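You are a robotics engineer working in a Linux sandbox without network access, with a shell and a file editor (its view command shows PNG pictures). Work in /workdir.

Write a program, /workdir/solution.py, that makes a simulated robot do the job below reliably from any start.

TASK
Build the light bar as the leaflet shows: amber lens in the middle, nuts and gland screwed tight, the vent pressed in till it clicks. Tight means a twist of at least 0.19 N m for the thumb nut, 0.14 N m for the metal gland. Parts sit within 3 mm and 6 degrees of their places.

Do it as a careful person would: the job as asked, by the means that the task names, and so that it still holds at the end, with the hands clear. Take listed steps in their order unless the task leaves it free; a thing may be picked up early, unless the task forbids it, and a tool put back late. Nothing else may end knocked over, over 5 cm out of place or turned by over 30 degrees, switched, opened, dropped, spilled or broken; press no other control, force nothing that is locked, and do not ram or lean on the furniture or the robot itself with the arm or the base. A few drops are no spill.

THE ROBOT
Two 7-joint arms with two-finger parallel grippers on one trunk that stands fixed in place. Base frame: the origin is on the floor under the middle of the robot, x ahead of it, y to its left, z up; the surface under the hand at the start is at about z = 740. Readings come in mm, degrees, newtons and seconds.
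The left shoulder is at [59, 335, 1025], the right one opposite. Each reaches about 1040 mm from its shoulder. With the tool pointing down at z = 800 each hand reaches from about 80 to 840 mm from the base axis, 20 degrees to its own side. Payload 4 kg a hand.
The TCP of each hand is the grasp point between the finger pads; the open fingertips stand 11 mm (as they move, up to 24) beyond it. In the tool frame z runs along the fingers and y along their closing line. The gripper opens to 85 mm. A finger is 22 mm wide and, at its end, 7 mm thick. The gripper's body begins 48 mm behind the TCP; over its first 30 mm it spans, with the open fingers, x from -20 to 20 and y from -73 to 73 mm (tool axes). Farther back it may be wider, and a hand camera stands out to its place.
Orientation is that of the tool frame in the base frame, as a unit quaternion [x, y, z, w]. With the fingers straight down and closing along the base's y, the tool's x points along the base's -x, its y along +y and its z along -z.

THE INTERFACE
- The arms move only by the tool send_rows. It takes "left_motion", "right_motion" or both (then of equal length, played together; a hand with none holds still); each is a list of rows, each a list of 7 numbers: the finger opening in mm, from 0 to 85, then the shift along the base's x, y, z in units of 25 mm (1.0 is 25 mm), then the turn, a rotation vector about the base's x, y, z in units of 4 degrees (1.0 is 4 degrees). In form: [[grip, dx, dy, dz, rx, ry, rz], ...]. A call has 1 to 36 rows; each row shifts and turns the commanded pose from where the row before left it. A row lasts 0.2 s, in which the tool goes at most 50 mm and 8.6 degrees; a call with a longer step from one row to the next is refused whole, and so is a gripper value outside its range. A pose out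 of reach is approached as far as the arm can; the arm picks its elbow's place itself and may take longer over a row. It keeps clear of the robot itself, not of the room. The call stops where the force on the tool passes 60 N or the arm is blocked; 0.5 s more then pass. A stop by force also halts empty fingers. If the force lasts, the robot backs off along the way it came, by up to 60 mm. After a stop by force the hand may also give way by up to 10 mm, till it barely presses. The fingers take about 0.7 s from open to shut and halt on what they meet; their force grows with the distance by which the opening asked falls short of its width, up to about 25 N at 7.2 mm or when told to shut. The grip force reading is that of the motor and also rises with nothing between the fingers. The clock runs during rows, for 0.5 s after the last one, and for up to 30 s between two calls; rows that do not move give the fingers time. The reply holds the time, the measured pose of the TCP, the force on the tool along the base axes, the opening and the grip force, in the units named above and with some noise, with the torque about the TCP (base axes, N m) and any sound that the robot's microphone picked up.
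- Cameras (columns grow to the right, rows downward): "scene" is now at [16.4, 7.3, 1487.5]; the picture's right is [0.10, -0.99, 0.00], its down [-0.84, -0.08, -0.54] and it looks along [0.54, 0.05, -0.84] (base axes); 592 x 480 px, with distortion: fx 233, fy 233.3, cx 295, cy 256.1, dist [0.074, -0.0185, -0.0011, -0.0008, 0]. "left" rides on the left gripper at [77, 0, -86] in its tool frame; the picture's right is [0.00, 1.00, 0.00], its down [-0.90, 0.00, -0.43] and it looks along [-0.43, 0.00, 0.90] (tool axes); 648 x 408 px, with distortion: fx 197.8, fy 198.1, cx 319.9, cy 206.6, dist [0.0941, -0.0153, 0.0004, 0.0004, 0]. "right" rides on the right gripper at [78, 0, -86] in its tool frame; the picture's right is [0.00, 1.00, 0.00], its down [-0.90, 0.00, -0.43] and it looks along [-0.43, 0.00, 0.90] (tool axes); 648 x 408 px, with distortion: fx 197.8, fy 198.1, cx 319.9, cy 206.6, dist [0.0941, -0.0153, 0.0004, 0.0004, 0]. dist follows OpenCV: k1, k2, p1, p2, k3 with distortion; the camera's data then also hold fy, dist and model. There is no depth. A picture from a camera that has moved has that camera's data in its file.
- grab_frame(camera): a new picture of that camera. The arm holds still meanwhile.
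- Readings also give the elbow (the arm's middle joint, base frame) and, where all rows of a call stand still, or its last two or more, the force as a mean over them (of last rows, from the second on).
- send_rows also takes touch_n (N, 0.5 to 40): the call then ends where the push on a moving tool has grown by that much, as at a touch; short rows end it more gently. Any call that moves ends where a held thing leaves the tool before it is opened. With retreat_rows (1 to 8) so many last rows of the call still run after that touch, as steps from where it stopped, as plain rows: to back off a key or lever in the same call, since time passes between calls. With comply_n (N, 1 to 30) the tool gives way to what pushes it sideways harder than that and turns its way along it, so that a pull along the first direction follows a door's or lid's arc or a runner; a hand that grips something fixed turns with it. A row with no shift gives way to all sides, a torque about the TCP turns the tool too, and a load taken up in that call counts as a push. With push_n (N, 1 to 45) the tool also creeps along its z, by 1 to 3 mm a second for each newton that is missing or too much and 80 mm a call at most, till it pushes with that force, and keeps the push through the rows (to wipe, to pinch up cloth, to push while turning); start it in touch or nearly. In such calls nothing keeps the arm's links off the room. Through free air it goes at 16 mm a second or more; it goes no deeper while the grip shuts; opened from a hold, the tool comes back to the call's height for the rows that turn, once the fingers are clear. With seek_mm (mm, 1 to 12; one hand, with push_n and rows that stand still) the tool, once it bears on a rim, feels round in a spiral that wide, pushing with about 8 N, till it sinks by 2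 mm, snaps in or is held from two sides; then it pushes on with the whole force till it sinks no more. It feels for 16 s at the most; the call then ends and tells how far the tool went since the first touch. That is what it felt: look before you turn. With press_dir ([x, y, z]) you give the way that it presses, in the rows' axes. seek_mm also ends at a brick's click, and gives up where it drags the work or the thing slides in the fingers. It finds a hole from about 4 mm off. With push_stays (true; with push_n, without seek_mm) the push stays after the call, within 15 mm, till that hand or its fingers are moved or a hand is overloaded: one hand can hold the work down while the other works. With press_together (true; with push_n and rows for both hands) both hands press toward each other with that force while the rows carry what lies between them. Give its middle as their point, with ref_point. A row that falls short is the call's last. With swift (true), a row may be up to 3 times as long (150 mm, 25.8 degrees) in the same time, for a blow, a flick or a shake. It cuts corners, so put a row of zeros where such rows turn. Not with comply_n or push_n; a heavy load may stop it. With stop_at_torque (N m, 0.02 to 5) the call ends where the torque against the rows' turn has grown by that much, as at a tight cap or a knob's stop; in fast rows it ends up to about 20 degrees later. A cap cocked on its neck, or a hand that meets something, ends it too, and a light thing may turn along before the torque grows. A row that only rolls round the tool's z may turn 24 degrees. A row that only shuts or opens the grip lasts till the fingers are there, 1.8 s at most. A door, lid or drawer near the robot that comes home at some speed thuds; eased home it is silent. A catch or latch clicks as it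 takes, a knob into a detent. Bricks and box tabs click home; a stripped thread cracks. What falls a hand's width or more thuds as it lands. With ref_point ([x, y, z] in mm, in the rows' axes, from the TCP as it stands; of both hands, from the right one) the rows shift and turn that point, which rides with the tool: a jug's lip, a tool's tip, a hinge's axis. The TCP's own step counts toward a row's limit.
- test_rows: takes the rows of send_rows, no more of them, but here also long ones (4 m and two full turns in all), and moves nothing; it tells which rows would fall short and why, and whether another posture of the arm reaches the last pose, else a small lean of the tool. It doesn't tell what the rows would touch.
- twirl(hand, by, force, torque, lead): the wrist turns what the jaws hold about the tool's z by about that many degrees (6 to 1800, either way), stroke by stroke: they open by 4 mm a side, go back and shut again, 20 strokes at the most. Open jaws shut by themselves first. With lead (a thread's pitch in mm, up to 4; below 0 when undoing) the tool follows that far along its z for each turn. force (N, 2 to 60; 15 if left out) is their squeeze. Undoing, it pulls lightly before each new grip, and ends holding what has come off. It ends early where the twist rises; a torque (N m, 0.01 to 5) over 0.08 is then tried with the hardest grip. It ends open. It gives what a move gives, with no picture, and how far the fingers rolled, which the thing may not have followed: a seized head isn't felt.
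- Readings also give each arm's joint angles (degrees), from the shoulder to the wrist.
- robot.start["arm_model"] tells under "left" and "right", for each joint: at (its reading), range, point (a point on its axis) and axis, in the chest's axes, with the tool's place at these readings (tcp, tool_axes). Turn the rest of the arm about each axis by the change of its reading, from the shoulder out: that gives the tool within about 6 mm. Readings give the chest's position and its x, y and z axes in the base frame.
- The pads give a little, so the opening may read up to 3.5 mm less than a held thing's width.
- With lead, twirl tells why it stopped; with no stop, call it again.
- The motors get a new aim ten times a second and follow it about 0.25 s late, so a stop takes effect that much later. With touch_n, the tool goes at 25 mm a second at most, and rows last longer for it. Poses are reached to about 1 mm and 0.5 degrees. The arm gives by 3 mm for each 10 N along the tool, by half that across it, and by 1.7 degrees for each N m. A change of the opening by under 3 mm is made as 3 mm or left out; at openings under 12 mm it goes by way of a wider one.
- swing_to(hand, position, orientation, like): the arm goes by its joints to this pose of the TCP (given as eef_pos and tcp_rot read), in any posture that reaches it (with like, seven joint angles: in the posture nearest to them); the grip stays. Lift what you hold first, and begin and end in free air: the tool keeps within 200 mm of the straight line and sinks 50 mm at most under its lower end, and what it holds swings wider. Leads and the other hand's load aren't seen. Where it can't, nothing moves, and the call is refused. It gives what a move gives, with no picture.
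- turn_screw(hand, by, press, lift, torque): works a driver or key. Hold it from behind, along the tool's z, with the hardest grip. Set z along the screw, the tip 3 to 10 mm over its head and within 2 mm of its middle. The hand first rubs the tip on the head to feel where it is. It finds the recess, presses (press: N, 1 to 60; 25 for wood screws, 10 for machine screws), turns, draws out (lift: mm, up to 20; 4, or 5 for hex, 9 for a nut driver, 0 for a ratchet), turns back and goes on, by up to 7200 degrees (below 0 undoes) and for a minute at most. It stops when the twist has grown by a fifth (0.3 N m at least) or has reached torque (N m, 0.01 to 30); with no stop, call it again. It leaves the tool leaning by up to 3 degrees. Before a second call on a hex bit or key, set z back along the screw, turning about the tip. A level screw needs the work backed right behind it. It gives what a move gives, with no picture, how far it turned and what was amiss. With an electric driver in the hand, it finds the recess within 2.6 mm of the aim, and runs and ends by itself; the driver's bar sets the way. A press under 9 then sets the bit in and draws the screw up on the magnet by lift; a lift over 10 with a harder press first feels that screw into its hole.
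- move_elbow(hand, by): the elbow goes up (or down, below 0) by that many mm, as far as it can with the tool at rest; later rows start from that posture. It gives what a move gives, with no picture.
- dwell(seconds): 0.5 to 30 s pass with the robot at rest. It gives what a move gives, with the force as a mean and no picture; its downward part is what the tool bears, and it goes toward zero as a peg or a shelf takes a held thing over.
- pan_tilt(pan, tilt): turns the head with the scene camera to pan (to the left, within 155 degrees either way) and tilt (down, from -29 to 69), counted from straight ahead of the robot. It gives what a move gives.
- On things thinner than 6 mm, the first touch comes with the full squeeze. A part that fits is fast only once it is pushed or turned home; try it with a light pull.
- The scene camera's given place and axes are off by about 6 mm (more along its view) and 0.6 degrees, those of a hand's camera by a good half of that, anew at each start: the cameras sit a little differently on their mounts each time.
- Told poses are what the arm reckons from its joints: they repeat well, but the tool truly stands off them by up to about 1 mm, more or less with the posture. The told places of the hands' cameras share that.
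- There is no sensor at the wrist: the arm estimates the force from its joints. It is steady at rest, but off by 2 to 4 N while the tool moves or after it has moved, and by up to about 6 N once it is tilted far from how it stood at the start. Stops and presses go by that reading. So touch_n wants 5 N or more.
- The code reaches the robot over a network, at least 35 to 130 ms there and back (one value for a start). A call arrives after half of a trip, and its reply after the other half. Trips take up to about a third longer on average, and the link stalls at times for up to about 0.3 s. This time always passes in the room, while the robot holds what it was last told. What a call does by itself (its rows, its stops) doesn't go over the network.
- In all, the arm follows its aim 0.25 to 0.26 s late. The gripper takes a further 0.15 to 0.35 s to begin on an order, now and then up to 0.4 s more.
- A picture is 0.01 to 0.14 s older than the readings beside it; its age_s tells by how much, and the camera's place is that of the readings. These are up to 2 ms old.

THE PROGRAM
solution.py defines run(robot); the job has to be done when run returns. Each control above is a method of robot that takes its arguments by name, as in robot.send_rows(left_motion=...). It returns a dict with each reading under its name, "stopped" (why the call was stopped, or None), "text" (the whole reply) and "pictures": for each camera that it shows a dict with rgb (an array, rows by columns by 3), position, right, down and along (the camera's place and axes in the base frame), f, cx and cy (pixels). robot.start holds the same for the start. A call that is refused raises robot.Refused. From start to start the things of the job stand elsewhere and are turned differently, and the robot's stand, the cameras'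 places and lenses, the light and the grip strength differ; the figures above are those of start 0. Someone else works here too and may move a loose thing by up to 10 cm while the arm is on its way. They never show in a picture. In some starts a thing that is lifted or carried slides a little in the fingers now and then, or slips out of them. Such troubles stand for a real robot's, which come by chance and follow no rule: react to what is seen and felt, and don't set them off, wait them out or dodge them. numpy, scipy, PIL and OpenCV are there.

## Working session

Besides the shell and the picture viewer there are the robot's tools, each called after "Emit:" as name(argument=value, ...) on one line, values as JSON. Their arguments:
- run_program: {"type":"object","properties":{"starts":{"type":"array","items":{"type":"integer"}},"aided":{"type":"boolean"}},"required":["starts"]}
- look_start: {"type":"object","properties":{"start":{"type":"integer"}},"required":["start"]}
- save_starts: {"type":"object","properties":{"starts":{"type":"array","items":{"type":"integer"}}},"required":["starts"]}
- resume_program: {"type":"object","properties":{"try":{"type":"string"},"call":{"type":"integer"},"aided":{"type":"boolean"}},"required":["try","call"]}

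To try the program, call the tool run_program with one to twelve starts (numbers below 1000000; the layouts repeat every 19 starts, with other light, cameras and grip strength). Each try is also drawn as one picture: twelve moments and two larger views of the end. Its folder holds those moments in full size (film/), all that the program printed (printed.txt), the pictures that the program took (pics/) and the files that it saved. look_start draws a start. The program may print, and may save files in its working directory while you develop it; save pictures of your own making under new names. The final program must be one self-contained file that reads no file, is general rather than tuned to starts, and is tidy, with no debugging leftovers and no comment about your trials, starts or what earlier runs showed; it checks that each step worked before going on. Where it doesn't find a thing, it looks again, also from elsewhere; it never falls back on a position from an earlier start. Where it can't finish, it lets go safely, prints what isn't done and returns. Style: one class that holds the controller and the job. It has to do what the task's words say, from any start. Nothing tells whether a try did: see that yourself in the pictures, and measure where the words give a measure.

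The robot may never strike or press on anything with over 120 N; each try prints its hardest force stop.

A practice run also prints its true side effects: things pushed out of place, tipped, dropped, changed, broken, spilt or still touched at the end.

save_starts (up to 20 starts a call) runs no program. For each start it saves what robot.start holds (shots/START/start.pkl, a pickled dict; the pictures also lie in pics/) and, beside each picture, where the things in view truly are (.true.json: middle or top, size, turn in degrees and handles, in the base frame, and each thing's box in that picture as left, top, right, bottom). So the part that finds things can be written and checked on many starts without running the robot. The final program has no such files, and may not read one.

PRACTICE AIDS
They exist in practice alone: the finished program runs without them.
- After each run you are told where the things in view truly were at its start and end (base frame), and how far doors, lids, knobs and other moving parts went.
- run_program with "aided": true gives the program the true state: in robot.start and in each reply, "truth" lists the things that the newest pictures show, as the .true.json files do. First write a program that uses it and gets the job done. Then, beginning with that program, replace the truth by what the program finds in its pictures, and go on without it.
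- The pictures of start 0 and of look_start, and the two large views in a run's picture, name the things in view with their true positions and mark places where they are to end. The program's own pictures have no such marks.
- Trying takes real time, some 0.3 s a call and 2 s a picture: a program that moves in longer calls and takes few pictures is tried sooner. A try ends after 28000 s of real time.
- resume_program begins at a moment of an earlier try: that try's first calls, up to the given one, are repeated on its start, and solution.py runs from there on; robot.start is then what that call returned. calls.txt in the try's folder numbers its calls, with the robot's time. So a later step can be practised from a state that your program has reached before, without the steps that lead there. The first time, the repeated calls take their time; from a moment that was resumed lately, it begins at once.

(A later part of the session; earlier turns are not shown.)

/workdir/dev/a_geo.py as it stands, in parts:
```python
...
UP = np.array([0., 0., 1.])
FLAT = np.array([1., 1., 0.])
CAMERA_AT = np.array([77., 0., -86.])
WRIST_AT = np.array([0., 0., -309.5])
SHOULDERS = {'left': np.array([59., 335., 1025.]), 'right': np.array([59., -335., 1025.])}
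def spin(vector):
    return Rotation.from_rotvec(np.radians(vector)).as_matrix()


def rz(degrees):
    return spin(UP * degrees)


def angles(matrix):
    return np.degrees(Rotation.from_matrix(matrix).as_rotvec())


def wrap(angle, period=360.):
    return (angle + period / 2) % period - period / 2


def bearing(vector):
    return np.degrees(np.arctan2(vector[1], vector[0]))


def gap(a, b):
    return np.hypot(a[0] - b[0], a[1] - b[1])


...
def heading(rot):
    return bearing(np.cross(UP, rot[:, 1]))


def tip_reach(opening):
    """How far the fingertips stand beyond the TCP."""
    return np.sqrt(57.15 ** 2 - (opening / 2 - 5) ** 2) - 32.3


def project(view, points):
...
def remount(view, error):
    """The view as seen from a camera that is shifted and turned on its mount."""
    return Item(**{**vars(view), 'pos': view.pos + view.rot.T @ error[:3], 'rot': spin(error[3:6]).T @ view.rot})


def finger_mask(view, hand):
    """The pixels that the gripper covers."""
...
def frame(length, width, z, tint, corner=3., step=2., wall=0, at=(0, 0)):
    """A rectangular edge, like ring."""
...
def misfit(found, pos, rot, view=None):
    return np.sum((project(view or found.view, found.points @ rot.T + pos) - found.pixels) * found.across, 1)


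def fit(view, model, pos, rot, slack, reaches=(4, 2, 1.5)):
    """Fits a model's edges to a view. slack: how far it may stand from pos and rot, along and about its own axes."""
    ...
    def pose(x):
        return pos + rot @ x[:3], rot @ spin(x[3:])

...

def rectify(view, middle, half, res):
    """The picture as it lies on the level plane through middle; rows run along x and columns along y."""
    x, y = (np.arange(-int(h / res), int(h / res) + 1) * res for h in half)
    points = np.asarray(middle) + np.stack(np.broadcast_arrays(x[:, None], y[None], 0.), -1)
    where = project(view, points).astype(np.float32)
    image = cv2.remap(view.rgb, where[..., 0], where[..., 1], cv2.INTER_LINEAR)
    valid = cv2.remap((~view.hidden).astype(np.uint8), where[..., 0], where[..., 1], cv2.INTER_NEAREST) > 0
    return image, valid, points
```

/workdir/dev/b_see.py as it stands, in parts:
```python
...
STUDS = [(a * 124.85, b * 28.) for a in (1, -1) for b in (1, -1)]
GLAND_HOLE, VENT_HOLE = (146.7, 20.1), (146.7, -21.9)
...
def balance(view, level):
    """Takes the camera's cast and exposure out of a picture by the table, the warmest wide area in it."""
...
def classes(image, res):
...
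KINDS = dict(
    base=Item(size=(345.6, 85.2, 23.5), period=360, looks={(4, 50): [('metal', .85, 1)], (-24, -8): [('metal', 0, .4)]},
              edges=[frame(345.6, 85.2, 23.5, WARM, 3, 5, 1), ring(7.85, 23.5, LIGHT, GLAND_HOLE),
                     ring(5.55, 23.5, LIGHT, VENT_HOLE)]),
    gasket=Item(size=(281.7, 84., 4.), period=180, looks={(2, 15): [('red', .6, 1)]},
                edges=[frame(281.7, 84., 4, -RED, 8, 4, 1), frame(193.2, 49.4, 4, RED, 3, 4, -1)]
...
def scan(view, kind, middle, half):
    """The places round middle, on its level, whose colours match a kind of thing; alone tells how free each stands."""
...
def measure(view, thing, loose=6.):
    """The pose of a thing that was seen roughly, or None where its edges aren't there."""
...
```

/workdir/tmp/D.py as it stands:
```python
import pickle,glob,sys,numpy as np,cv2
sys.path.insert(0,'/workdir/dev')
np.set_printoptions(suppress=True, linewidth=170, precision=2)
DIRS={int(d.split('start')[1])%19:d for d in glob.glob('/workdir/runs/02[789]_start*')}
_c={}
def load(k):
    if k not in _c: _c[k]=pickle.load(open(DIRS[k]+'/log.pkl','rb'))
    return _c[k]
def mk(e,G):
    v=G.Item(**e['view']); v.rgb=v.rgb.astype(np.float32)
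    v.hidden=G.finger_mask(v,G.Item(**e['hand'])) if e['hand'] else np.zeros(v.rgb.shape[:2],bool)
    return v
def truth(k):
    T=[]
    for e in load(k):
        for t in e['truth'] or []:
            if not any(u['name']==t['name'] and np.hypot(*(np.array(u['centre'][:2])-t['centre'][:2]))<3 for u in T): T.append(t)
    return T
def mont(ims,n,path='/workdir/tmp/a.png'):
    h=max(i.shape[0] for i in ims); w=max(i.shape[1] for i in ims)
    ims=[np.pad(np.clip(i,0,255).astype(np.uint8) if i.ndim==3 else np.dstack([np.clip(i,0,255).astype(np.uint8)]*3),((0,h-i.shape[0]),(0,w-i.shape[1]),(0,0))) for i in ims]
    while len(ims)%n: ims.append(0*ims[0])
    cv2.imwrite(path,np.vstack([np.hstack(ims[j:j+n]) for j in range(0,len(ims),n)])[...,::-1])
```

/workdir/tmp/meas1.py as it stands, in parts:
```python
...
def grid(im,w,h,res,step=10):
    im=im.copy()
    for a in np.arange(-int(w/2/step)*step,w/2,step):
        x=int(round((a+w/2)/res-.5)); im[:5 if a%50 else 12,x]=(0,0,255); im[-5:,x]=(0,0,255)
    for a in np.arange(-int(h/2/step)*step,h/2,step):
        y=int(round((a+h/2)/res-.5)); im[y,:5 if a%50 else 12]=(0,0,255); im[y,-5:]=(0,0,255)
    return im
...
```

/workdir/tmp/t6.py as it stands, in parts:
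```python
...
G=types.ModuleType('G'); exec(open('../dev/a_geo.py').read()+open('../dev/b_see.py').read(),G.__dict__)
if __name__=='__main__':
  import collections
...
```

```bash
cd /workdir && cat > dev/c_job.py <<'E'


PLATE, RACK, TRAVEL, COVER = 23.5, 12., 130., -31.2
# How high above a thing's foot the fingertips take it.
TIPS = dict(driver=7., module=1.5, cup=15., flood=7., amber=7., gasket=-1., hood=22., nut=8., vent=11., gland=13., lying=2.)
# Where the camera hangs to look over the table: x, y and the tool's yaw.
OUTLOOKS = [(430, 130, 0), (430, 400, 0), (690, 330, 0), (690, -330, 0), (430, -400, 0), (430, -130, 0),
            (640, -30, 0), (560, -450, -50), (390, -220, 70), (390, 220, -70), (560, 480, 50), (760, 420, 30),
            (760, -420, -30)]
GROUND = np.stack(np.meshgrid(np.arange(200, 1100, 2.), np.arange(-800, 800, 2.), 0., indexing='ij'), -1)[:, :, 0]


def seat(kind, x, y=0., z=0., rim=0., yaw=0.):
    """A place on the base: z above its plate, rim how much higher the part first meets it, yaw that of the tool."""
    return Item(kind=kind, at=np.array([x, y, PLATE + z]), rim=rim, yaw=yaw)


LAMPS = (-57.1, -9.9, 37.3)
STEPS = ([seat('driver', -104.3, rim=9)] + [seat('module', x, rim=9) for x in LAMPS]
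         + [seat('cup', x, z=2, rim=7.5) for x in LAMPS]
         + [seat(kind, x, z=22, rim=5) for kind, x in zip(('flood', 'amber', 'flood'), LAMPS)]
         + [seat('gasket', COVER, rim=14.6), seat('hood', COVER, z=4, rim=10.6)]
         + [seat('nut', COVER + x, y, 14.2, yaw=55 if x * y > 0 else 15) for x, y in np.array(STUDS)[[0, 3, 1, 2]]]
         + [seat('gland', *GLAND_HOLE, z=-1, rim=1), seat('vent', *VENT_HOLE, z=-6.5, rim=6.5)])


def cells(grid, points):
    """What a map of the table holds at these points."""
    index = np.clip((points[..., :2] - GROUND[0, 0, :2]) / 2 + .5, 0, np.array(grid.shape) - 1).astype(int)
    return grid[index[..., 0], index[..., 1]]


def beyond(thing, points):
    """How far points lie outside the outline of a thing."""
    local = (points - thing.pos) @ rz(thing.yaw)
    length, width, _ = KINDS[thing.kind].size
    if KINDS[thing.kind].period:
        return np.maximum(abs(local[..., 0]) - length / 2, abs(local[..., 1]) - width / 2)
    return np.hypot(local[..., 0], local[..., 1]) - length / 2


def hull(opening):
    """Points on the underside of the hand, in the tool's frame."""
    half, tip = opening / 2, tip_reach(opening)
    return np.array([(x, side * (half + y), tip) for x in (-12, -6, 0, 6, 12) for y in (0, 4.5, 9) for side in (1, -1)]
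                    + [(x, side * (half + y), tip - 40) for x in (-14, 14) for y in (20, 33) for side in (1, -1)]
                    + [(x, y, -62) for x in (50, 104) for y in (-25, 25)]
                    + [(x, y, z) for x, y in ((-45, 0), (-30, 35), (-30, -35)) for z in (-85, -130, -190)])


def stretch(hand, pos, rot):
    """How far the wrist stands from the shoulder, or infinity where the joints don't allow the pose."""
    arm = pos + rot @ WRIST_AT - hand.shoulder
    length = np.linalg.norm(arm)
    return length if length > 295 and abs(wrap(heading(rot) - bearing(arm))) < 145 else np.inf


class Setback(Exception):
    """A step that didn't work and may be tried again."""


class LightBar:
    def __init__(self, robot):
        self.robot = robot
        self.hands = [Item(name=name, shoulder=at, mount=np.zeros(6), table=740., load=None, parked=False)
                      for name, at in SHOULDERS.items()]
        self.read(robot.start)
        for hand in self.hands:
            self.resync(hand)
            hand.opening = 85.
        self.ground = np.zeros(GROUND.shape[:2], np.int8)
        self.outlooks = itertools.cycle(OUTLOOKS)
        self.leads, self.long, self.todo = [], {}, list(STEPS)
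        self.cover = None

    # Moving

    def read(self, reply):
        self.reply = reply
        for hand in self.hands:
            if hand.name + '_eef_pos' in reply:
                hand.pos = np.array(reply[hand.name + '_eef_pos'], float)
                hand.rot = Rotation.from_quat(reply[hand.name + '_tcp_rot']).as_matrix()
                hand.width, hand.force = reply[hand.name + '_grip_width'], reply[hand.name + '_force'][2]
                hand.roll = -np.sign(hand.shoulder[1]) * reply[hand.name + '_joint angles'][6]
        return reply

    def resync(self, hand):
        """Takes the pose that was reached as the commanded one; its yaw counts on past half a turn."""
        ahead = bearing(hand.pos + hand.rot @ WRIST_AT - hand.shoulder) + hand.roll
        hand.aim = (hand.pos, hand.rot, ahead + wrap(heading(hand.rot) - ahead))

    def rows(self, hand, poses, step, turn, trim=0.):
        """Rows through the poses that keep the wrist from winding up; trim makes up for part of the last error."""
        pos, rot, yaw = hand.aim
        pos, rot, rows = pos + trim * (hand.pos - pos), spin(trim * angles(hand.rot @ rot.T)) @ rot, []
        for goal, goal_rot in poses:
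            ahead = bearing(goal + goal_rot @ WRIST_AT - hand.shoulder)
            swing = wrap(heading(goal_rot) - yaw)
            if abs(yaw + swing - ahead) > 170:
                swing = ahead + wrap(heading(goal_rot) - ahead) - yaw
            rest = angles(rz(-swing) @ goal_rot @ rot.T)
            count = int(max(np.linalg.norm(goal - pos) / step, (abs(swing) + np.linalg.norm(rest)) / turn)) + 1
            stages = [rz(swing * k) @ spin(rest * k) for k in np.linspace(0, 1, count + 1)]
            rows += [[float(hand.opening), *((goal - pos) / count / 25).tolist(), *(angles(b @ a.T) / 4).tolist()]
                     for a, b in zip(stages, stages[1:])]
            pos, rot, yaw = goal, goal_rot, yaw + swing
        return rows, (pos, rot, yaw)

    def can_go(self, hand, *poses):
        rows, _ = self.rows(hand, poses, 400, 60)
        try:
            text = self.robot.test_rows(**{hand.name + '_motion': rows})['text']
        except self.robot.Refused as why:
            print('   refused', why)  #dbg
            return False
        if 'fall short' in text: print('   no:', hand.name, poses[-1][0].round(), round(heading(poses[-1][1])), text[-150:])  #dbg
        return 'fall short' not in text

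    def send(self, hand, rows, **guards):
        for first in range(0, len(rows), 36):
            stopped = self.read(self.robot.send_rows(**{hand.name + '_motion': rows[first:first + 36]}, **guards))['stopped']
            if stopped:
                self.resync(hand)
                raise Setback(f'the {hand.name} hand was stopped: {stopped}')

    def go(self, hand, *poses, step=40., trim=0., hold=0, **guards):
        if hand.parked:
            for other in self.hands:
                self.park(other)
            hand.parked = False
        rows, hand.aim = self.rows(hand, poses, step, 8., trim)
        self.send(hand, rows + [[float(hand.opening), 0, 0, 0, 0, 0, 0]] * hold, **guards)
        if np.linalg.norm(hand.pos - hand.aim[0]) > 12:
            self.resync(hand)
            raise Setback(f'the {hand.name} hand fell short')

    def grip(self, hand, opening):
        hand.opening = opening
        self.send(hand, [[float(opening), 0, 0, 0, 0, 0, 0]])

    def above(self, hand, pos, rot, height):
        """The pose raised to a height, and drawn toward the shoulder where the arm needs that."""
        pos = pos * FLAT + UP * max(height, pos[2])
        arm = pos + rot @ WRIST_AT - hand.shoulder
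        spare = np.sqrt(724 ** 2 - arm[2] ** 2) / np.linalg.norm(arm[:2])
        return pos - arm * FLAT * max(0, 1 - spare), rot

    def route(self, hand, pos, rot, start=None):
        """Up, across at a safe height, and down."""
        here, here_rot = start or hand.aim[:2]
        height = max(hand.table + TRAVEL, min(here[2], pos[2]))
        rise = [(here + UP * 25, here_rot)] if here[2] < height - 40 else []
        return rise + [self.above(hand, here, here_rot, height), self.above(hand, pos, rot, height), (pos, rot)]

    def park(self, hand):
        if not hand.parked:
            self.go(hand, *self.route(hand, np.array([380., np.sign(hand.shoulder[1]) * 540, 1000.]), tool(0)))
            hand.parked = True

    # Seeing

    def look(self, hand):
        picture = self.read(self.robot.grab_frame(camera=hand.name))['pictures'][hand.name]
        u, _, vt = np.linalg.svd(np.array([picture['right'], picture['down'], picture['along']]))
        view = remount(Item(rgb=picture['rgb'].astype(np.float32), pos=np.array(picture['position']), rot=u @ vt,
                            **{key: picture[key] for key in ('f', 'fy', 'cx', 'cy', 'dist')}), hand.mount)
        view.hidden = finger_mask(view, hand)
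        self.keep(hand, view, picture['rgb'])  #dbg
        balance(view, hand.table)
        return view

    def peer(self, hand, spot, height, yaw=None, leans=(15, 25, 35, 45, 0)):
        """A picture from straight above a spot; it also renews the map of the table."""
        if yaw is None:
            yaw = bearing(spot - hand.shoulder)
        for rot in (tool(yaw, lean) for lean in leans):
            pos = spot * FLAT + UP * (hand.table + height) - rot @ CAMERA_AT
            if stretch(hand, pos, rot) < 720 and self.can_go(hand, *self.route(hand, pos, rot)):
                break
        else:
            return None
        hand.opening = 85.
        self.go(hand, *self.route(hand, pos, rot), hold=2)
        view = self.look(hand)
        image, valid = sample(view, GROUND + UP * (hand.table + 4))
        valid &= np.linalg.norm((GROUND - view.pos)[..., :2], axis=2) < 1.1 * height
        table = ndimage.median_filter(classes(image, 2.)['table'], 3)
        self.ground[valid] = np.where(table, 1, -1)[valid]
        return view

    def nearest_hand(self, spot):
        return min(self.hands, key=lambda hand: gap(spot, hand.shoulder))

    def sight(self, hand, view, kind, middle, half):
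        """The loose things of a kind that a picture shows."""
        finds = scan(view, kind, middle * FLAT + UP * (hand.table + RACK * (kind == 'gasket')), half)
        return [find for find in finds if all(beyond(thing, find.pos) > 0 for name, thing in self.long.items()
                                              if name in ('base', 'hood') and name != kind)]

    def survey(self):
        x, y, yaw = next(self.outlooks)
        spot = np.array([x, y, 0.])
        hand = self.nearest_hand(spot)
        view = self.peer(hand, spot, 330, yaw, (25, 10, 40))
        for kind in {'base', *(step.kind for step in self.todo)} if view else ():
            long = KINDS[kind].size[0] > 100
            for find in self.sight(hand, view, kind, spot, 420 if long else 300):
                twins = [lead for lead in self.leads if lead.kind == kind and gap(lead.pos, find.pos) < 25]
                self.leads = [lead for lead in self.leads if not any(lead is twin for twin in twins)]
                self.leads.append(max(twins + [find], key=lambda lead: lead.alone))
                if long and find.alone > .75:
                    self.long.setdefault(kind, find)

    def lead(self, kind):
        """Where a thing of a kind was seen; looks over the table from place after place till there is one."""
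        for count in range(len(OUTLOOKS) + 1):
            least = .78 if count < 6 else .45 if count < len(OUTLOOKS) else 0
            fair = [i for i, lead in enumerate(self.leads) if lead.kind == kind and lead.alone > least]
            if fair:
                return self.leads.pop(max(fair, key=lambda i: self.leads[i].alone))
            self.survey()
        raise Setback(f'no {kind} in sight')

    def inspect(self, hand, lead):
        """Measures a thing from close above, and follows it if it has been moved."""
        long = KINDS[lead.kind].size[0] > 100
        for _ in range(3):
            view = self.peer(hand, lead.pos, 230 if long else 175, 0 if long else None)
            finds = self.sight(hand, view, lead.kind, lead.pos, 260 if long else 130) if view else []
            things = [thing for thing in (measure(view, find) for find in finds) if thing.share > KINDS[lead.kind].share]
            print('   inspect', lead.kind, lead.pos.round(), len(finds), [(t.pos.round(1), round(t.yaw, 1), round(t.share, 2)) for t in things])  #dbg
            if not things:
                break
            lead = min(things, key=lambda thing: gap(thing.pos, lead.pos))
            if gap(lead.pos, view.pos) < 20:
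                if long:
                    self.long[lead.kind] = lead
                return lead
        raise Setback(f'the {lead.kind} is not where it was seen')

    def calibrate(self, hand):
        """Finds how the camera sits on its mount, and the table's height, from views all round the gasket."""
        gasket = self.long.get('gasket') or self.lead('gasket')
        hand.mount, fits = np.zeros(6), []
        for turn, height, lean in ((110, 260, 0), (110, 190, 20), (55, 190, -12), (0, 190, 0), (0, 270, 25),
                                   (-55, 190, -12), (-110, 190, 20), (-110, 260, 0)):
            view = self.peer(hand, gasket.pos, height, bearing(gasket.pos - hand.shoulder) + turn, [lean])
            if view:
                start = fits[-1] if fits else gasket
                fits.append(fit(view, KINDS['gasket'].edges, start.pos, rz(start.yaw), (20, 20, 10, 1, 1, 10), (14, 7, 3, 1.5)))

        def errors(x):
            return np.concatenate([misfit(edge, x[6:9], rz(x[9]), remount(edge.view, x)) + x[10]
                                   for each in fits for edge in each.found] + [x[:6] / [10, 10, 10, 1, 1, 1]])

        good = len(fits) > 3 and min(each.share for each in fits) > .7
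        if good:
            answer = least_squares(errors, np.r_[np.zeros(6), fits[0].pos, fits[0].yaw, 0], loss='cauchy', f_scale=.5)
            print('   calibrate', hand.name, answer.x.round(2), np.percentile(abs(answer.fun), [50, 90]).round(2))  #dbg
            good = np.percentile(abs(answer.fun), 90) < 1
        if not good:
            self.long.pop('gasket', None)
            raise Setback(f'the views of the {hand.name} camera do not agree')
        hand.mount, hand.table = answer.x[:6], answer.x[8] - RACK
E
python3 - <<'E'
s=open('/workdir/dev/a_geo.py').read()
s="import itertools\n"+s
i=s.index("def rectify")
s=s[:i]+'''def sample(view, points):
    """The colours that a view shows at a grid of points, and where it shows any."""
    where = project(view, points).astype(np.float32)
    return (cv2.remap(view.rgb, where[..., 0], where[..., 1], cv2.INTER_LINEAR),
            cv2.remap((~view.hidden).astype(np.uint8), where[..., 0], where[..., 1], cv2.INTER_NEAREST) > 0)


def rectify(view, middle, half, res):
    """The picture as it lies on the level plane through middle; rows run along x and columns along y."""
    x, y = (np.arange(-int(h / res), int(h / res) + 1) * res for h in half)
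    points = np.asarray(middle) + np.stack(np.broadcast_arrays(x[:, None], y[None], 0.), -1)
    return *sample(view, points), points
'''
open('/workdir/dev/a_geo.py','w').write(s)
s=open('/workdir/dev/b_see.py').read()
import re
for k,v in dict(base=.55,gasket=.6,hood=.6,driver=.7,module=.7,cup=.42,flood=.7,amber=.7,nut=.5,vent=.6,gland=.5).items():
    s=re.sub(r"(    %s=Item\(size=\([^)]*\), period=\d+,)"%k, r"\1 share=%s,"%str(v).lstrip('0'), s)
s=s.replace("('metal', .85, 1)","('metal', .75, 1)")
open('/workdir/dev/b_see.py','w').write(s)
E
cat > dev/z_dbg.py <<'E'


import pickle, sys, traceback
np.set_printoptions(suppress=True, linewidth=200, precision=2, legacy='1.25')
LOG = []
def keep(self, hand, view, rgb):
    f = sys._getframe(2); tag = f.f_code.co_name
    if tag == 'peer': tag = f.f_back.f_code.co_name
    LOG.append(dict(tag=tag, kind=self.todo[0].kind if self.todo else '', cam=hand.name, view={**vars(view), 'rgb': rgb, 'hidden': None},
                    hand={**vars(hand), 'load': hand.load and {k: v for k, v in vars(hand.load).items() if k != 'view'}}, clock=self.reply.get('clock'),
                    base=(lambda b: b and (b.pos, b.yaw))(self.long.get('base')), truth=self.reply.get('truth')))
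LightBar.keep = keep
def dump(): pickle.dump(LOG, open('log.pkl', 'wb'))
E
cat > dev/z_gland.py <<'E'
def run(robot):
    b = LightBar(robot)
    try:
        for h in b.hands: b.park(h)
        h = b.hands[1]
        b.outlooks = itertools.cycle([OUTLOOKS[i] for i in (5, 4, 3, 6, 7, 8, 12)])
        b.todo = [s for s in STEPS if s.kind in ('gasket', 'hood', 'gland', 'vent')]
        b.calibrate(h)
        for i in range(2): b.survey()
        for kind in ('gland', 'vent'):
            L = sorted([l for l in b.leads if l.kind == kind and l.pos[1] < 100], key=lambda l: -l.alone)[:3]
            print(kind, [(l.pos[:2].round(), round(l.alone, 2)) for l in L])
            for l in L:
                if l.alone < .85 and l is not L[0]: continue
                b.todo[0] = seat(kind, 0)
                v = b.peer(h, l.pos, 175)
                F = b.sight(h, v, kind, l.pos, 60)
                if F and kind == 'gland':
                    b.peer(h, F[0].pos, 140, None, (0, 15, 30, 45))
                    b.peer(h, F[0].pos, 140, bearing(F[0].pos - h.shoulder) + 70, (0, 15, 30))
    finally: dump()
E
cat dev/a_geo.py dev/b_see.py dev/c_job.py dev/z_dbg.py dev/z_gland.py > solution.py && python3 -c "import solution"
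```

```text
(no output)
```

Emit:
run_program(starts=[38,39,40,41,43,45,47,48,49,51])

```text
start 38: the program ran to its end; ended at 74 s after 47 calls; force stops 0; side effects: none; picture: runs/030_start38/film.png
truly, at the start (base frame, mm): finned lamp base middle [542.0, 15.0, 759.0], turned -92.0 degrees; potted driver middle [710.0, 231.0, 751.0], turned 23.0 degrees; led module middle [573.0, 434.0, 744.0], turned -170.0 degrees; reflector cup middle [637.0, 341.0, 752.0], turned -138.0 degrees; flood lens middle [558.0, 344.0, 749.0], turned -5.0 degrees; led module middle [475.0, 490.0, 744.0], turned 105.0 degrees; reflector cup middle [445.0, 236.0, 752.0], turned 176.0 degrees; amber lens middle [398.0, 379.0, 749.0], turned -50.0 degrees; led module middle [360.0, 303.0, 744.0], turned -23.0 degrees; reflector cup middle [636.0, 168.0, 752.0], turned -6.0 degrees; flood lens middle [642.0, 231.0, 749.0], turned 12.0 degrees; lamp gasket middle [411.0, -29.0, 754.0], turned -84.0 degrees; lamp hood middle [686.0, -15.0, 761.0], turned -90.0 degrees; thumb nut middle [618.0, -224.0, 749.0], turned -94.0 degrees; thumb nut middle [717.0, -226.0, 749.0], turned -122.0 degrees; thumb nut middle [317.0, -128.0, 749.0], turned 158.0 degrees
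truly, at the end (base frame, mm): finned lamp base middle [542.0, 15.0, 759.0], turned -92.0 degrees; potted driver middle [710.0, 231.0, 751.0], turned 23.0 degrees; led module middle [573.0, 434.0, 744.0], turned -170.0 degrees; reflector cup middle [637.0, 341.0, 752.0], turned -138.0 degrees; flood lens middle [558.0, 344.0, 749.0], turned -5.0 degrees; led module middle [475.0, 490.0, 744.0], turned 105.0 degrees; reflector cup middle [445.0, 236.0, 752.0], turned 176.0 degrees; amber lens middle [398.0, 379.0, 749.0], turned -50.0 degrees; led module middle [360.0, 303.0, 744.0], turned -23.0 degrees; reflector cup middle [636.0, 168.0, 752.0], turned -6.0 degrees; flood lens middle [642.0, 231.0, 749.0], turned 12.0 degrees; lamp gasket middle [411.0, -29.0, 754.0], turned -84.0 degrees; lamp hood middle [686.0, -15.0, 761.0], turned -90.0 degrees; thumb nut middle [618.0, -224.0, 749.0], turned -94.0 degrees; thumb nut middle [717.0, -226.0, 749.0], turned -122.0 degrees; thumb nut middle [317.0, -128.0, 749.0], turned 158.0 degrees
   calibrate right [ -1.77   2.04  -2.33  -0.41  -0.1    0.17 411.85 -29.21 751.76  96.    -0.03] [0.12 0.37]
gland [(array([ 460., -248.]), 0.99), (array([ 923., -456.]), 0.4)]
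vent [(array([ 497., -243.]), 0.97)]

start 39: the program ran to its end; ended at 87 s after 48 calls; force stops 0; side effects: none; picture: runs/030_start39/film.png
truly, at the start (base frame, mm): finned lamp base middle [514.0, -127.0, 759.0], turned -87.0 degrees; potted driver middle [462.0, 346.0, 751.0], turned 51.0 degrees; led module middle [407.0, 222.0, 744.0], turned -4.0 degrees; reflector cup middle [568.0, 207.0, 752.0], turned 96.0 degrees; flood lens middle [677.0, 226.0, 749.0], turned -121.0 degrees; led module middle [445.0, 126.0, 744.0], turned -180.0 degrees; reflector cup middle [637.0, 41.0, 752.0], turned 87.0 degrees; amber lens middle [495.0, 231.0, 749.0], turned 41.0 degrees; led module middle [364.0, 142.0, 744.0], turned -47.0 degrees; reflector cup middle [345.0, 305.0, 752.0], turned -13.0 degrees; flood lens middle [623.0, 136.0, 749.0], turned 79.0 degrees; lamp gasket middle [389.0, -68.0, 754.0], turned -87.0 degrees; lamp hood middle [646.0, -220.0, 761.0], turned -89.0 degrees; thumb nut middle [382.0, -331.0, 749.0], turned -141.0 degrees; thumb nut middle [486.0, -478.0, 749.0], turned 0.0 degrees; thumb nut middle [393.0, -471.0, 749.0], turned 167.0 degrees
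truly, at the end (base frame, mm): finned lamp base middle [514.0, -127.0, 759.0], turned -87.0 degrees; potted driver middle [462.0, 346.0, 751.0], turned 51.0 degrees; led module middle [407.0, 222.0, 744.0], turned -4.0 degrees; reflector cup middle [568.0, 207.0, 752.0], turned 96.0 degrees; flood lens middle [677.0, 226.0, 749.0], turned -121.0 degrees; led module middle [445.0, 126.0, 744.0], turned -180.0 degrees; reflector cup middle [637.0, 41.0, 752.0], turned 87.0 degrees; amber lens middle [495.0, 231.0, 749.0], turned 41.0 degrees; led module middle [364.0, 142.0, 744.0], turned -47.0 degrees; reflector cup middle [345.0, 305.0, 752.0], turned -13.0 degrees; flood lens middle [623.0, 136.0, 749.0], turned 79.0 degrees; lamp gasket middle [389.0, -68.0, 754.0], turned -87.0 degrees; lamp hood middle [646.0, -220.0, 761.0], turned -89.0 degrees; thumb nut middle [382.0, -331.0, 749.0], turned -141.0 degrees; thumb nut middle [486.0, -478.0, 749.0], turned 0.0 degrees; thumb nut middle [393.0, -471.0, 749.0], turned 167.0 degrees
   calibrate right [  0.48  -0.62   3.5   -0.32   0.36  -0.4  390.08 -69.22 751.98  93.19   0.  ] [0.1  0.34]
gland [(array([651.,  46.]), 0.78)]
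vent [(array([ 618., -466.]), 0.97)]

start 40: the program crashed; ended at 70 s after 44 calls; force stops 0; side effects: none; picture: runs/030_start40/film.png
truly, at the start (base frame, mm): finned lamp base middle [573.0, -106.0, 759.0], turned -84.0 degrees; potted driver middle [681.0, 202.0, 751.0], turned 68.0 degrees; led module middle [466.0, 363.0, 744.0], turned 151.0 degrees; reflector cup middle [648.0, 128.0, 752.0], turned 37.0 degrees; flood lens middle [676.0, 340.0, 749.0], turned 177.0 degrees; led module middle [421.0, 210.0, 744.0], turned -113.0 degrees; reflector cup middle [754.0, 157.0, 752.0], turned 43.0 degrees; amber lens middle [492.0, 179.0, 749.0], turned -171.0 degrees; led module middle [469.0, 291.0, 744.0], turned 180.0 degrees; reflector cup middle [378.0, 85.0, 752.0], turned -93.0 degrees; flood lens middle [579.0, 128.0, 749.0], turned 87.0 degrees; lamp gasket middle [425.0, -137.0, 754.0], turned -92.0 degrees; lamp hood middle [695.0, -107.0, 761.0], turned -90.0 degrees; thumb nut middle [507.0, -538.0, 749.0], turned 108.0 degrees; thumb nut middle [393.0, -433.0, 749.0], turned 88.0 degrees; thumb nut middle [444.0, -353.0, 749.0], turned 142.0 degrees
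truly, at the end (base frame, mm): finned lamp base middle [573.0, -106.0, 759.0], turned -84.0 degrees; potted driver middle [681.0, 202.0, 751.0], turned 68.0 degrees; led module middle [466.0, 363.0, 744.0], turned 151.0 degrees; reflector cup middle [648.0, 128.0, 752.0], turned 37.0 degrees; flood lens middle [676.0, 340.0, 749.0], turned 177.0 degrees; led module middle [421.0, 210.0, 744.0], turned -113.0 degrees; reflector cup middle [754.0, 157.0, 752.0], turned 43.0 degrees; amber lens middle [492.0, 179.0, 749.0], turned -171.0 degrees; led module middle [469.0, 291.0, 744.0], turned 180.0 degrees; reflector cup middle [378.0, 85.0, 752.0], turned -93.0 degrees; flood lens middle [579.0, 128.0, 749.0], turned 87.0 degrees; lamp gasket middle [425.0, -137.0, 754.0], turned -92.0 degrees; lamp hood middle [695.0, -107.0, 761.0], turned -90.0 degrees; thumb nut middle [507.0, -538.0, 749.0], turned 108.0 degrees; thumb nut middle [393.0, -433.0, 749.0], turned 88.0 degrees; thumb nut middle [444.0, -353.0, 749.0], turned 142.0 degrees
   calibrate right [   2.1     0.91   -3.78   -0.28   -0.04    0.02  425.49 -134.47  751.15   87.67   -0.  ] [0.12 0.31]
gland [(array([ 714., -274.]), 0.99)]
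vent [(array([ 387., -329.]), 0.96)]
Traceback (most recent call last):
  File "solution.py", line 582, in run
    F = b.sight(h, v, kind, l.pos, 60)
  File "solution.py", line 484, in sight
    finds = scan(view, kind, middle * FLAT + UP * (hand.table + RACK * (kind == 'gasket')), half)
  File "solution.py", line 250, in scan
    image, valid, points = rectify(view, middle + UP * spec.size[2], (half, half), res)
                           ~~~~~~~^^^^^^^^^^^^^^^^^^^^^^^^^^^^^^^^^^^^^^^^^^^^^^^^^^^^^
  File "solution.py", line 170, in rectify
    return *sample(view, points), points
            ~~~~~~^^^^^^^^^^^^^^
  File "solution.py", line 161, in sample
    where = project(view, points).astype(np.float32)
            ~~~~~~~^^^^^^^^^^^^^^
  File "solution.py", line 56, in project
    local = (np.asarray(points, float) - view.pos) @ view.rot.T
                                         ^^^^^^^^
AttributeError: 'NoneType' object has no attribute 'pos'

start 41: the program ran to its end; ended at 76 s after 47 calls; force stops 0; side effects: none; picture: runs/030_start41/film.png
truly, at the start (base frame, mm): finned lamp base middle [631.0, -92.0, 759.0], turned -84.0 degrees; potted driver middle [780.0, 151.0, 751.0], turned 113.0 degrees; led module middle [494.0, 163.0, 744.0], turned 169.0 degrees; reflector cup middle [483.0, 247.0, 752.0], turned -52.0 degrees; flood lens middle [630.0, 280.0, 749.0], turned -140.0 degrees; led module middle [498.0, 343.0, 744.0], turned 79.0 degrees; reflector cup middle [656.0, 383.0, 752.0], turned -68.0 degrees; amber lens middle [811.0, 251.0, 749.0], turned 157.0 degrees; led module middle [485.0, 93.0, 744.0], turned 135.0 degrees; reflector cup middle [631.0, 209.0, 752.0], turned 39.0 degrees; flood lens middle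 [636.0, 137.0, 749.0], turned -60.0 degrees; lamp gasket middle [492.0, -164.0, 754.0], turned -87.0 degrees; lamp hood middle [775.0, -66.0, 761.0], turned -92.0 degrees; thumb nut middle [445.0, -398.0, 749.0], turned 151.0 degrees; thumb nut middle [750.0, -310.0, 749.0], turned -49.0 degrees; thumb nut middle [496.0, -347.0, 749.0], turned -105.0 degrees
truly, at the end (base frame, mm): finned lamp base middle [631.0, -92.0, 759.0], turned -84.0 degrees; potted driver middle [780.0, 151.0, 751.0], turned 113.0 degrees; led module middle [494.0, 163.0, 744.0], turned 169.0 degrees; reflector cup middle [483.0, 247.0, 752.0], turned -52.0 degrees; flood lens middle [630.0, 280.0, 749.0], turned -140.0 degrees; led module middle [498.0, 343.0, 744.0], turned 79.0 degrees; reflector cup middle [656.0, 383.0, 752.0], turned -68.0 degrees; amber lens middle [811.0, 251.0, 749.0], turned 157.0 degrees; led module middle [485.0, 93.0, 744.0], turned 135.0 degrees; reflector cup middle [631.0, 209.0, 752.0], turned 39.0 degrees; flood lens middle [636.0, 137.0, 749.0], turned -60.0 degrees; lamp gasket middle [492.0, -164.0, 754.0], turned -87.0 degrees; lamp hood middle [775.0, -66.0, 761.0], turned -92.0 degrees; thumb nut middle [445.0, -398.0, 749.0], turned 151.0 degrees; thumb nut middle [750.0, -310.0, 749.0], turned -49.0 degrees; thumb nut middle [496.0, -347.0, 749.0], turned -105.0 degrees
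   calibrate right [  -2.25    2.3     1.34    0.08    0.06   -0.29  491.12 -163.03  751.18   92.7    -0.04] [0.15 0.38]
gland [(array([ 518., -486.]), 1.0)]
vent [(array([ 837., -275.]), 1.0)]

start 43: the program ran to its end; ended at 74 s after 47 calls; force stops 0; side effects: none; picture: runs/030_start43/film.png
truly, at the start (base frame, mm): finned lamp base middle [613.0, 21.0, 759.0], turned -92.0 degrees; potted driver middle [698.0, 276.0, 751.0], turned -107.0 degrees; led module middle [560.0, 346.0, 744.0], turned 169.0 degrees; reflector cup middle [805.0, 274.0, 752.0], turned 1.0 degrees; flood lens middle [562.0, 497.0, 749.0], turned -116.0 degrees; led module middle [458.0, 413.0, 744.0], turned -130.0 degrees; reflector cup middle [546.0, 268.0, 752.0], turned 89.0 degrees; amber lens middle [727.0, 444.0, 749.0], turned 13.0 degrees; led module middle [898.0, 193.0, 744.0], turned -158.0 degrees; reflector cup middle [457.0, 180.0, 752.0], turned 104.0 degrees; flood lens middle [633.0, 247.0, 749.0], turned -85.0 degrees; lamp gasket middle [494.0, -4.0, 754.0], turned -94.0 degrees; lamp hood middle [727.0, 26.0, 761.0], turned -93.0 degrees; thumb nut middle [763.0, -172.0, 749.0], turned 158.0 degrees; thumb nut middle [446.0, -227.0, 749.0], turned -25.0 degrees; thumb nut middle [755.0, -253.0, 749.0], turned -62.0 degrees
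truly, at the end (base frame, mm): finned lamp base middle [613.0, 21.0, 759.0], turned -92.0 degrees; potted driver middle [698.0, 276.0, 751.0], turned -107.0 degrees; led module middle [560.0, 346.0, 744.0], turned 169.0 degrees; reflector cup middle [805.0, 274.0, 752.0], turned 1.0 degrees; flood lens middle [562.0, 497.0, 749.0], turned -116.0 degrees; led module middle [458.0, 413.0, 744.0], turned -130.0 degrees; reflector cup middle [546.0, 268.0, 752.0], turned 89.0 degrees; amber lens middle [727.0, 444.0, 749.0], turned 13.0 degrees; led module middle [898.0, 193.0, 744.0], turned -158.0 degrees; reflector cup middle [457.0, 180.0, 752.0], turned 104.0 degrees; flood lens middle [633.0, 247.0, 749.0], turned -85.0 degrees; lamp gasket middle [494.0, -4.0, 754.0], turned -94.0 degrees; lamp hood middle [727.0, 26.0, 761.0], turned -93.0 degrees; thumb nut middle [763.0, -172.0, 749.0], turned 158.0 degrees; thumb nut middle [446.0, -227.0, 749.0], turned -25.0 degrees; thumb nut middle [755.0, -253.0, 749.0], turned -62.0 degrees
   calibrate right [ -1.25   0.44  -3.1   -0.08   0.12  -0.15 492.97  -4.84 751.92  86.11  -0.03] [0.09 0.29]
gland [(array([ 461., -326.]), 0.98)]
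vent [(array([ 587., -330.]), 0.97)]

start 45: the program ran to its end; ended at 84 s after 56 calls; force stops 0; side effects: none; picture: runs/030_start45/film.png
truly, at the start (base frame, mm): finned lamp base middle [561.0, -27.0, 759.0], turned -93.0 degrees; potted driver middle [404.0, 168.0, 751.0], turned 122.0 degrees; led module middle [467.0, 353.0, 744.0], turned -140.0 degrees; reflector cup middle [429.0, 429.0, 752.0], turned -69.0 degrees; flood lens middle [726.0, 335.0, 749.0], turned -120.0 degrees; led module middle [419.0, 279.0, 744.0], turned 24.0 degrees; reflector cup middle [709.0, 414.0, 752.0], turned 160.0 degrees; amber lens middle [709.0, 239.0, 749.0], turned -66.0 degrees; led module middle [644.0, 311.0, 744.0], turned -20.0 degrees; reflector cup middle [531.0, 261.0, 752.0], turned -35.0 degrees; flood lens middle [488.0, 195.0, 749.0], turned 20.0 degrees; lamp gasket middle [438.0, -46.0, 754.0], turned -90.0 degrees; lamp hood middle [709.0, 44.0, 761.0], turned 94.0 degrees; thumb nut middle [410.0, -344.0, 749.0], turned 94.0 degrees; thumb nut middle [415.0, -418.0, 749.0], turned 177.0 degrees; thumb nut middle [760.0, -412.0, 749.0], turned -128.0 degrees
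truly, at the end (base frame, mm): finned lamp base middle [561.0, -27.0, 759.0], turned -93.0 degrees; potted driver middle [404.0, 168.0, 751.0], turned 122.0 degrees; led module middle [467.0, 353.0, 744.0], turned -140.0 degrees; reflector cup middle [429.0, 429.0, 752.0], turned -69.0 degrees; flood lens middle [726.0, 335.0, 749.0], turned -120.0 degrees; led module middle [419.0, 279.0, 744.0], turned 24.0 degrees; reflector cup middle [709.0, 414.0, 752.0], turned 160.0 degrees; amber lens middle [709.0, 239.0, 749.0], turned -66.0 degrees; led module middle [644.0, 311.0, 744.0], turned -20.0 degrees; reflector cup middle [531.0, 261.0, 752.0], turned -35.0 degrees; flood lens middle [488.0, 195.0, 749.0], turned 20.0 degrees; lamp gasket middle [438.0, -46.0, 754.0], turned -90.0 degrees; lamp hood middle [709.0, 44.0, 761.0], turned 94.0 degrees; thumb nut middle [410.0, -344.0, 749.0], turned 94.0 degrees; thumb nut middle [415.0, -418.0, 749.0], turned 177.0 degrees; thumb nut middle [760.0, -412.0, 749.0], turned -128.0 degrees
   calibrate right [  1.19   2.36  -1.98  -0.31   0.24   0.03 439.08 -47.34 751.52  90.57   0.  ] [0.13 0.38]
gland [(array([ 492., -388.]), 1.0), (array([ 477., -411.]), 0.9), (array([ 528., -204.]), 0.78)]
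vent [(array([ 417., -237.]), 0.98)]

start 47: the program ran to its end; ended at 76 s after 47 calls; force stops 0; side effects: none; picture: runs/030_start47/film.png
truly, at the start (base frame, mm): finned lamp base middle [595.0, 71.0, 759.0], turned -89.0 degrees; potted driver middle [677.0, 499.0, 751.0], turned -60.0 degrees; led module middle [473.0, 313.0, 744.0], turned 179.0 degrees; reflector cup middle [839.0, 318.0, 752.0], turned 91.0 degrees; flood lens middle [507.0, 487.0, 749.0], turned 82.0 degrees; led module middle [668.0, 373.0, 744.0], turned 140.0 degrees; reflector cup middle [400.0, 373.0, 752.0], turned 85.0 degrees; amber lens middle [662.0, 605.0, 749.0], turned -100.0 degrees; led module middle [479.0, 387.0, 744.0], turned -150.0 degrees; reflector cup middle [542.0, 555.0, 752.0], turned 14.0 degrees; flood lens middle [563.0, 330.0, 749.0], turned 62.0 degrees; lamp gasket middle [466.0, 88.0, 754.0], turned -87.0 degrees; lamp hood middle [715.0, 136.0, 761.0], turned -89.0 degrees; thumb nut middle [424.0, -167.0, 749.0], turned 57.0 degrees; thumb nut middle [733.0, -146.0, 749.0], turned -171.0 degrees; thumb nut middle [685.0, -84.0, 749.0], turned 34.0 degrees
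truly, at the end (base frame, mm): finned lamp base middle [595.0, 71.0, 759.0], turned -89.0 degrees; potted driver middle [677.0, 499.0, 751.0], turned -60.0 degrees; led module middle [473.0, 313.0, 744.0], turned 179.0 degrees; reflector cup middle [839.0, 318.0, 752.0], turned 91.0 degrees; flood lens middle [507.0, 487.0, 749.0], turned 82.0 degrees; led module middle [668.0, 373.0, 744.0], turned 140.0 degrees; reflector cup middle [400.0, 373.0, 752.0], turned 85.0 degrees; amber lens middle [662.0, 605.0, 749.0], turned -100.0 degrees; led module middle [479.0, 387.0, 744.0], turned -150.0 degrees; reflector cup middle [542.0, 555.0, 752.0], turned 14.0 degrees; flood lens middle [563.0, 330.0, 749.0], turned 62.0 degrees; lamp gasket middle [466.0, 88.0, 754.0], turned -87.0 degrees; lamp hood middle [715.0, 136.0, 761.0], turned -89.0 degrees; thumb nut middle [424.0, -167.0, 749.0], turned 57.0 degrees; thumb nut middle [733.0, -146.0, 749.0], turned -171.0 degrees; thumb nut middle [685.0, -84.0, 749.0], turned 34.0 degrees
   calibrate right [ -0.71   2.4    3.91  -0.02  -0.03  -0.16 465.25  87.3  751.98  92.92  -0.02] [0.1  0.31]
gland [(array([ 475., -176.]), 0.98)]
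vent [(array([737., -82.]), 0.89)]

start 48: the program ran to its end; ended at 75 s after 47 calls; force stops 0; side effects: none; picture: runs/030_start48/film.png
truly, at the start (base frame, mm): finned lamp base middle [611.0, -26.0, 759.0], turned -92.0 degrees; potted driver middle [726.0, 136.0, 751.0], turned -85.0 degrees; led module middle [467.0, 312.0, 744.0], turned 43.0 degrees; reflector cup middle [547.0, 215.0, 752.0], turned -180.0 degrees; flood lens middle [683.0, 279.0, 749.0], turned -143.0 degrees; led module middle [615.0, 340.0, 744.0], turned -82.0 degrees; reflector cup middle [566.0, 275.0, 752.0], turned 158.0 degrees; amber lens middle [534.0, 464.0, 749.0], turned 117.0 degrees; led module middle [890.0, 165.0, 744.0], turned 62.0 degrees; reflector cup middle [513.0, 381.0, 752.0], turned -162.0 degrees; flood lens middle [717.0, 201.0, 749.0], turned -174.0 degrees; lamp gasket middle [482.0, -27.0, 754.0], turned -90.0 degrees; lamp hood middle [772.0, -60.0, 761.0], turned -88.0 degrees; thumb nut middle [457.0, -263.0, 749.0], turned 173.0 degrees; thumb nut middle [581.0, -232.0, 749.0], turned -18.0 degrees; thumb nut middle [789.0, -248.0, 749.0], turned 162.0 degrees
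truly, at the end (base frame, mm): finned lamp base middle [611.0, -26.0, 759.0], turned -92.0 degrees; potted driver middle [726.0, 136.0, 751.0], turned -85.0 degrees; led module middle [467.0, 312.0, 744.0], turned 43.0 degrees; reflector cup middle [547.0, 215.0, 752.0], turned -180.0 degrees; flood lens middle [683.0, 279.0, 749.0], turned -143.0 degrees; led module middle [615.0, 340.0, 744.0], turned -82.0 degrees; reflector cup middle [566.0, 275.0, 752.0], turned 158.0 degrees; amber lens middle [534.0, 464.0, 749.0], turned 117.0 degrees; led module middle [890.0, 165.0, 744.0], turned 62.0 degrees; reflector cup middle [513.0, 381.0, 752.0], turned -162.0 degrees; flood lens middle [717.0, 201.0, 749.0], turned -174.0 degrees; lamp gasket middle [482.0, -27.0, 754.0], turned -90.0 degrees; lamp hood middle [772.0, -60.0, 761.0], turned -88.0 degrees; thumb nut middle [457.0, -263.0, 749.0], turned 173.0 degrees; thumb nut middle [581.0, -232.0, 749.0], turned -18.0 degrees; thumb nut middle [789.0, -248.0, 749.0], turned 162.0 degrees
   calibrate right [ -0.8   -0.95  -0.99  -0.03   0.08  -0.55 483.12 -27.21 751.27  89.8   -0.07] [0.12 0.33]
gland [(array([ 541., -500.]), 0.94)]
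vent [(array([ 552., -338.]), 1.0)]

start 49: the program ran to its end; ended at 76 s after 47 calls; force stops 0; side effects: none; picture: runs/030_start49/film.png
truly, at the start (base frame, mm): finned lamp base middle [513.0, 43.0, 759.0], turned -87.0 degrees; potted driver middle [695.0, 209.0, 751.0], turned -38.0 degrees; led module middle [527.0, 318.0, 744.0], turned -36.0 degrees; reflector cup middle [541.0, 399.0, 752.0], turned -177.0 degrees; flood lens middle [586.0, 461.0, 749.0], turned -29.0 degrees; led module middle [331.0, 421.0, 744.0], turned 39.0 degrees; reflector cup middle [421.0, 523.0, 752.0], turned -134.0 degrees; amber lens middle [396.0, 358.0, 749.0], turned 98.0 degrees; led module middle [390.0, 240.0, 744.0], turned 133.0 degrees; reflector cup middle [624.0, 273.0, 752.0], turned 48.0 degrees; flood lens middle [614.0, 187.0, 749.0], turned 5.0 degrees; lamp gasket middle [389.0, 53.0, 754.0], turned -93.0 degrees; lamp hood middle [672.0, -6.0, 761.0], turned 103.0 degrees; thumb nut middle [356.0, -317.0, 749.0], turned 143.0 degrees; thumb nut middle [443.0, -201.0, 749.0], turned 150.0 degrees; thumb nut middle [348.0, -130.0, 749.0], turned 23.0 degrees
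truly, at the end (base frame, mm): finned lamp base middle [513.0, 43.0, 759.0], turned -87.0 degrees; potted driver middle [695.0, 209.0, 751.0], turned -38.0 degrees; led module middle [527.0, 318.0, 744.0], turned -36.0 degrees; reflector cup middle [541.0, 399.0, 752.0], turned -177.0 degrees; flood lens middle [586.0, 461.0, 749.0], turned -29.0 degrees; led module middle [331.0, 421.0, 744.0], turned 39.0 degrees; reflector cup middle [421.0, 523.0, 752.0], turned -134.0 degrees; amber lens middle [396.0, 358.0, 749.0], turned 98.0 degrees; led module middle [390.0, 240.0, 744.0], turned 133.0 degrees; reflector cup middle [624.0, 273.0, 752.0], turned 48.0 degrees; flood lens middle [614.0, 187.0, 749.0], turned 5.0 degrees; lamp gasket middle [389.0, 53.0, 754.0], turned -93.0 degrees; lamp hood middle [672.0, -6.0, 761.0], turned 103.0 degrees; thumb nut middle [356.0, -317.0, 749.0], turned 143.0 degrees; thumb nut middle [443.0, -201.0, 749.0], turned 150.0 degrees; thumb nut middle [348.0, -130.0, 749.0], turned 23.0 degrees
   calibrate right [  1.03   1.51   0.71  -0.08  -0.27   0.15 386.88  53.06 751.03  87.16  -0.03] [0.13 0.36]
gland [(array([ 753., -226.]), 0.91), (array([ 822., -523.]), 0.49), (array([ 918., -405.]), 0.43)]
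vent [(array([ 508., -328.]), 1.0)]

start 51: the program ran to its end; ended at 78 s after 47 calls; force stops 0; side effects: none; picture: runs/030_start51/film.png
truly, at the start (base frame, mm): finned lamp base middle [581.0, 4.0, 759.0], turned -95.0 degrees; potted driver middle [428.0, 304.0, 751.0], turned 154.0 degrees; led module middle [653.0, 390.0, 744.0], turned 22.0 degrees; reflector cup middle [464.0, 471.0, 752.0], turned -141.0 degrees; flood lens middle [602.0, 327.0, 749.0], turned 10.0 degrees; led module middle [427.0, 233.0, 744.0], turned 57.0 degrees; reflector cup middle [688.0, 181.0, 752.0], turned -113.0 degrees; amber lens middle [722.0, 317.0, 749.0], turned -135.0 degrees; led module middle [414.0, 389.0, 744.0], turned -32.0 degrees; reflector cup middle [499.0, 277.0, 752.0], turned 162.0 degrees; flood lens middle [582.0, 241.0, 749.0], turned -112.0 degrees; lamp gasket middle [449.0, 23.0, 754.0], turned -91.0 degrees; lamp hood middle [759.0, -5.0, 761.0], turned -89.0 degrees; thumb nut middle [672.0, -332.0, 749.0], turned -117.0 degrees; thumb nut middle [536.0, -318.0, 749.0], turned -57.0 degrees; thumb nut middle [492.0, -241.0, 749.0], turned -59.0 degrees
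truly, at the end (base frame, mm): finned lamp base middle [581.0, 4.0, 759.0], turned -95.0 degrees; potted driver middle [428.0, 304.0, 751.0], turned 154.0 degrees; led module middle [653.0, 390.0, 744.0], turned 22.0 degrees; reflector cup middle [464.0, 471.0, 752.0], turned -141.0 degrees; flood lens middle [602.0, 327.0, 749.0], turned 10.0 degrees; led module middle [427.0, 233.0, 744.0], turned 57.0 degrees; reflector cup middle [688.0, 181.0, 752.0], turned -113.0 degrees; amber lens middle [722.0, 317.0, 749.0], turned -135.0 degrees; led module middle [414.0, 389.0, 744.0], turned -32.0 degrees; reflector cup middle [499.0, 277.0, 752.0], turned 162.0 degrees; flood lens middle [582.0, 241.0, 749.0], turned -112.0 degrees; lamp gasket middle [449.0, 23.0, 754.0], turned -91.0 degrees; lamp hood middle [759.0, -5.0, 761.0], turned -89.0 degrees; thumb nut middle [672.0, -332.0, 749.0], turned -117.0 degrees; thumb nut middle [536.0, -318.0, 749.0], turned -57.0 degrees; thumb nut middle [492.0, -241.0, 749.0], turned -59.0 degrees
   calibrate right [ -1.66  -0.71  10.71  -0.13  -0.53  -0.29 449.49  23.25 751.78  89.34   0.02] [0.11 0.34]
gland [(array([ 421., -185.]), 0.93)]
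vent [(array([ 479., -402.]), 1.0)]
```

```bash
cd /workdir/tmp && cat > t11.py <<'E'
from t6 import *
def glandviews():
  out=[]
  for d in sorted(glob.glob('../runs/030_*')):
    L=pickle.load(open(d+'/log.pkl','rb'))
    for e in L:
        if e['tag']=='run' and e['kind']=='gland':
            v=mk(e,G); G.balance(v,740); v.name=d[-2:]; v.table=e['hand']['table']; out.append(v)
  return out
if __name__=='__main__':
  ims=[]
  for v in glandviews():
    im,ok,P=G.rectify(v,np.r_[v.pos[:2],752],(28,28),.28); cv2.putText(im,v.name,(0,15),0,.6,(0,255,0),2); ims.append(im)
  mont(ims,9)
E
python3 t11.py
```

```text
(no output)
```

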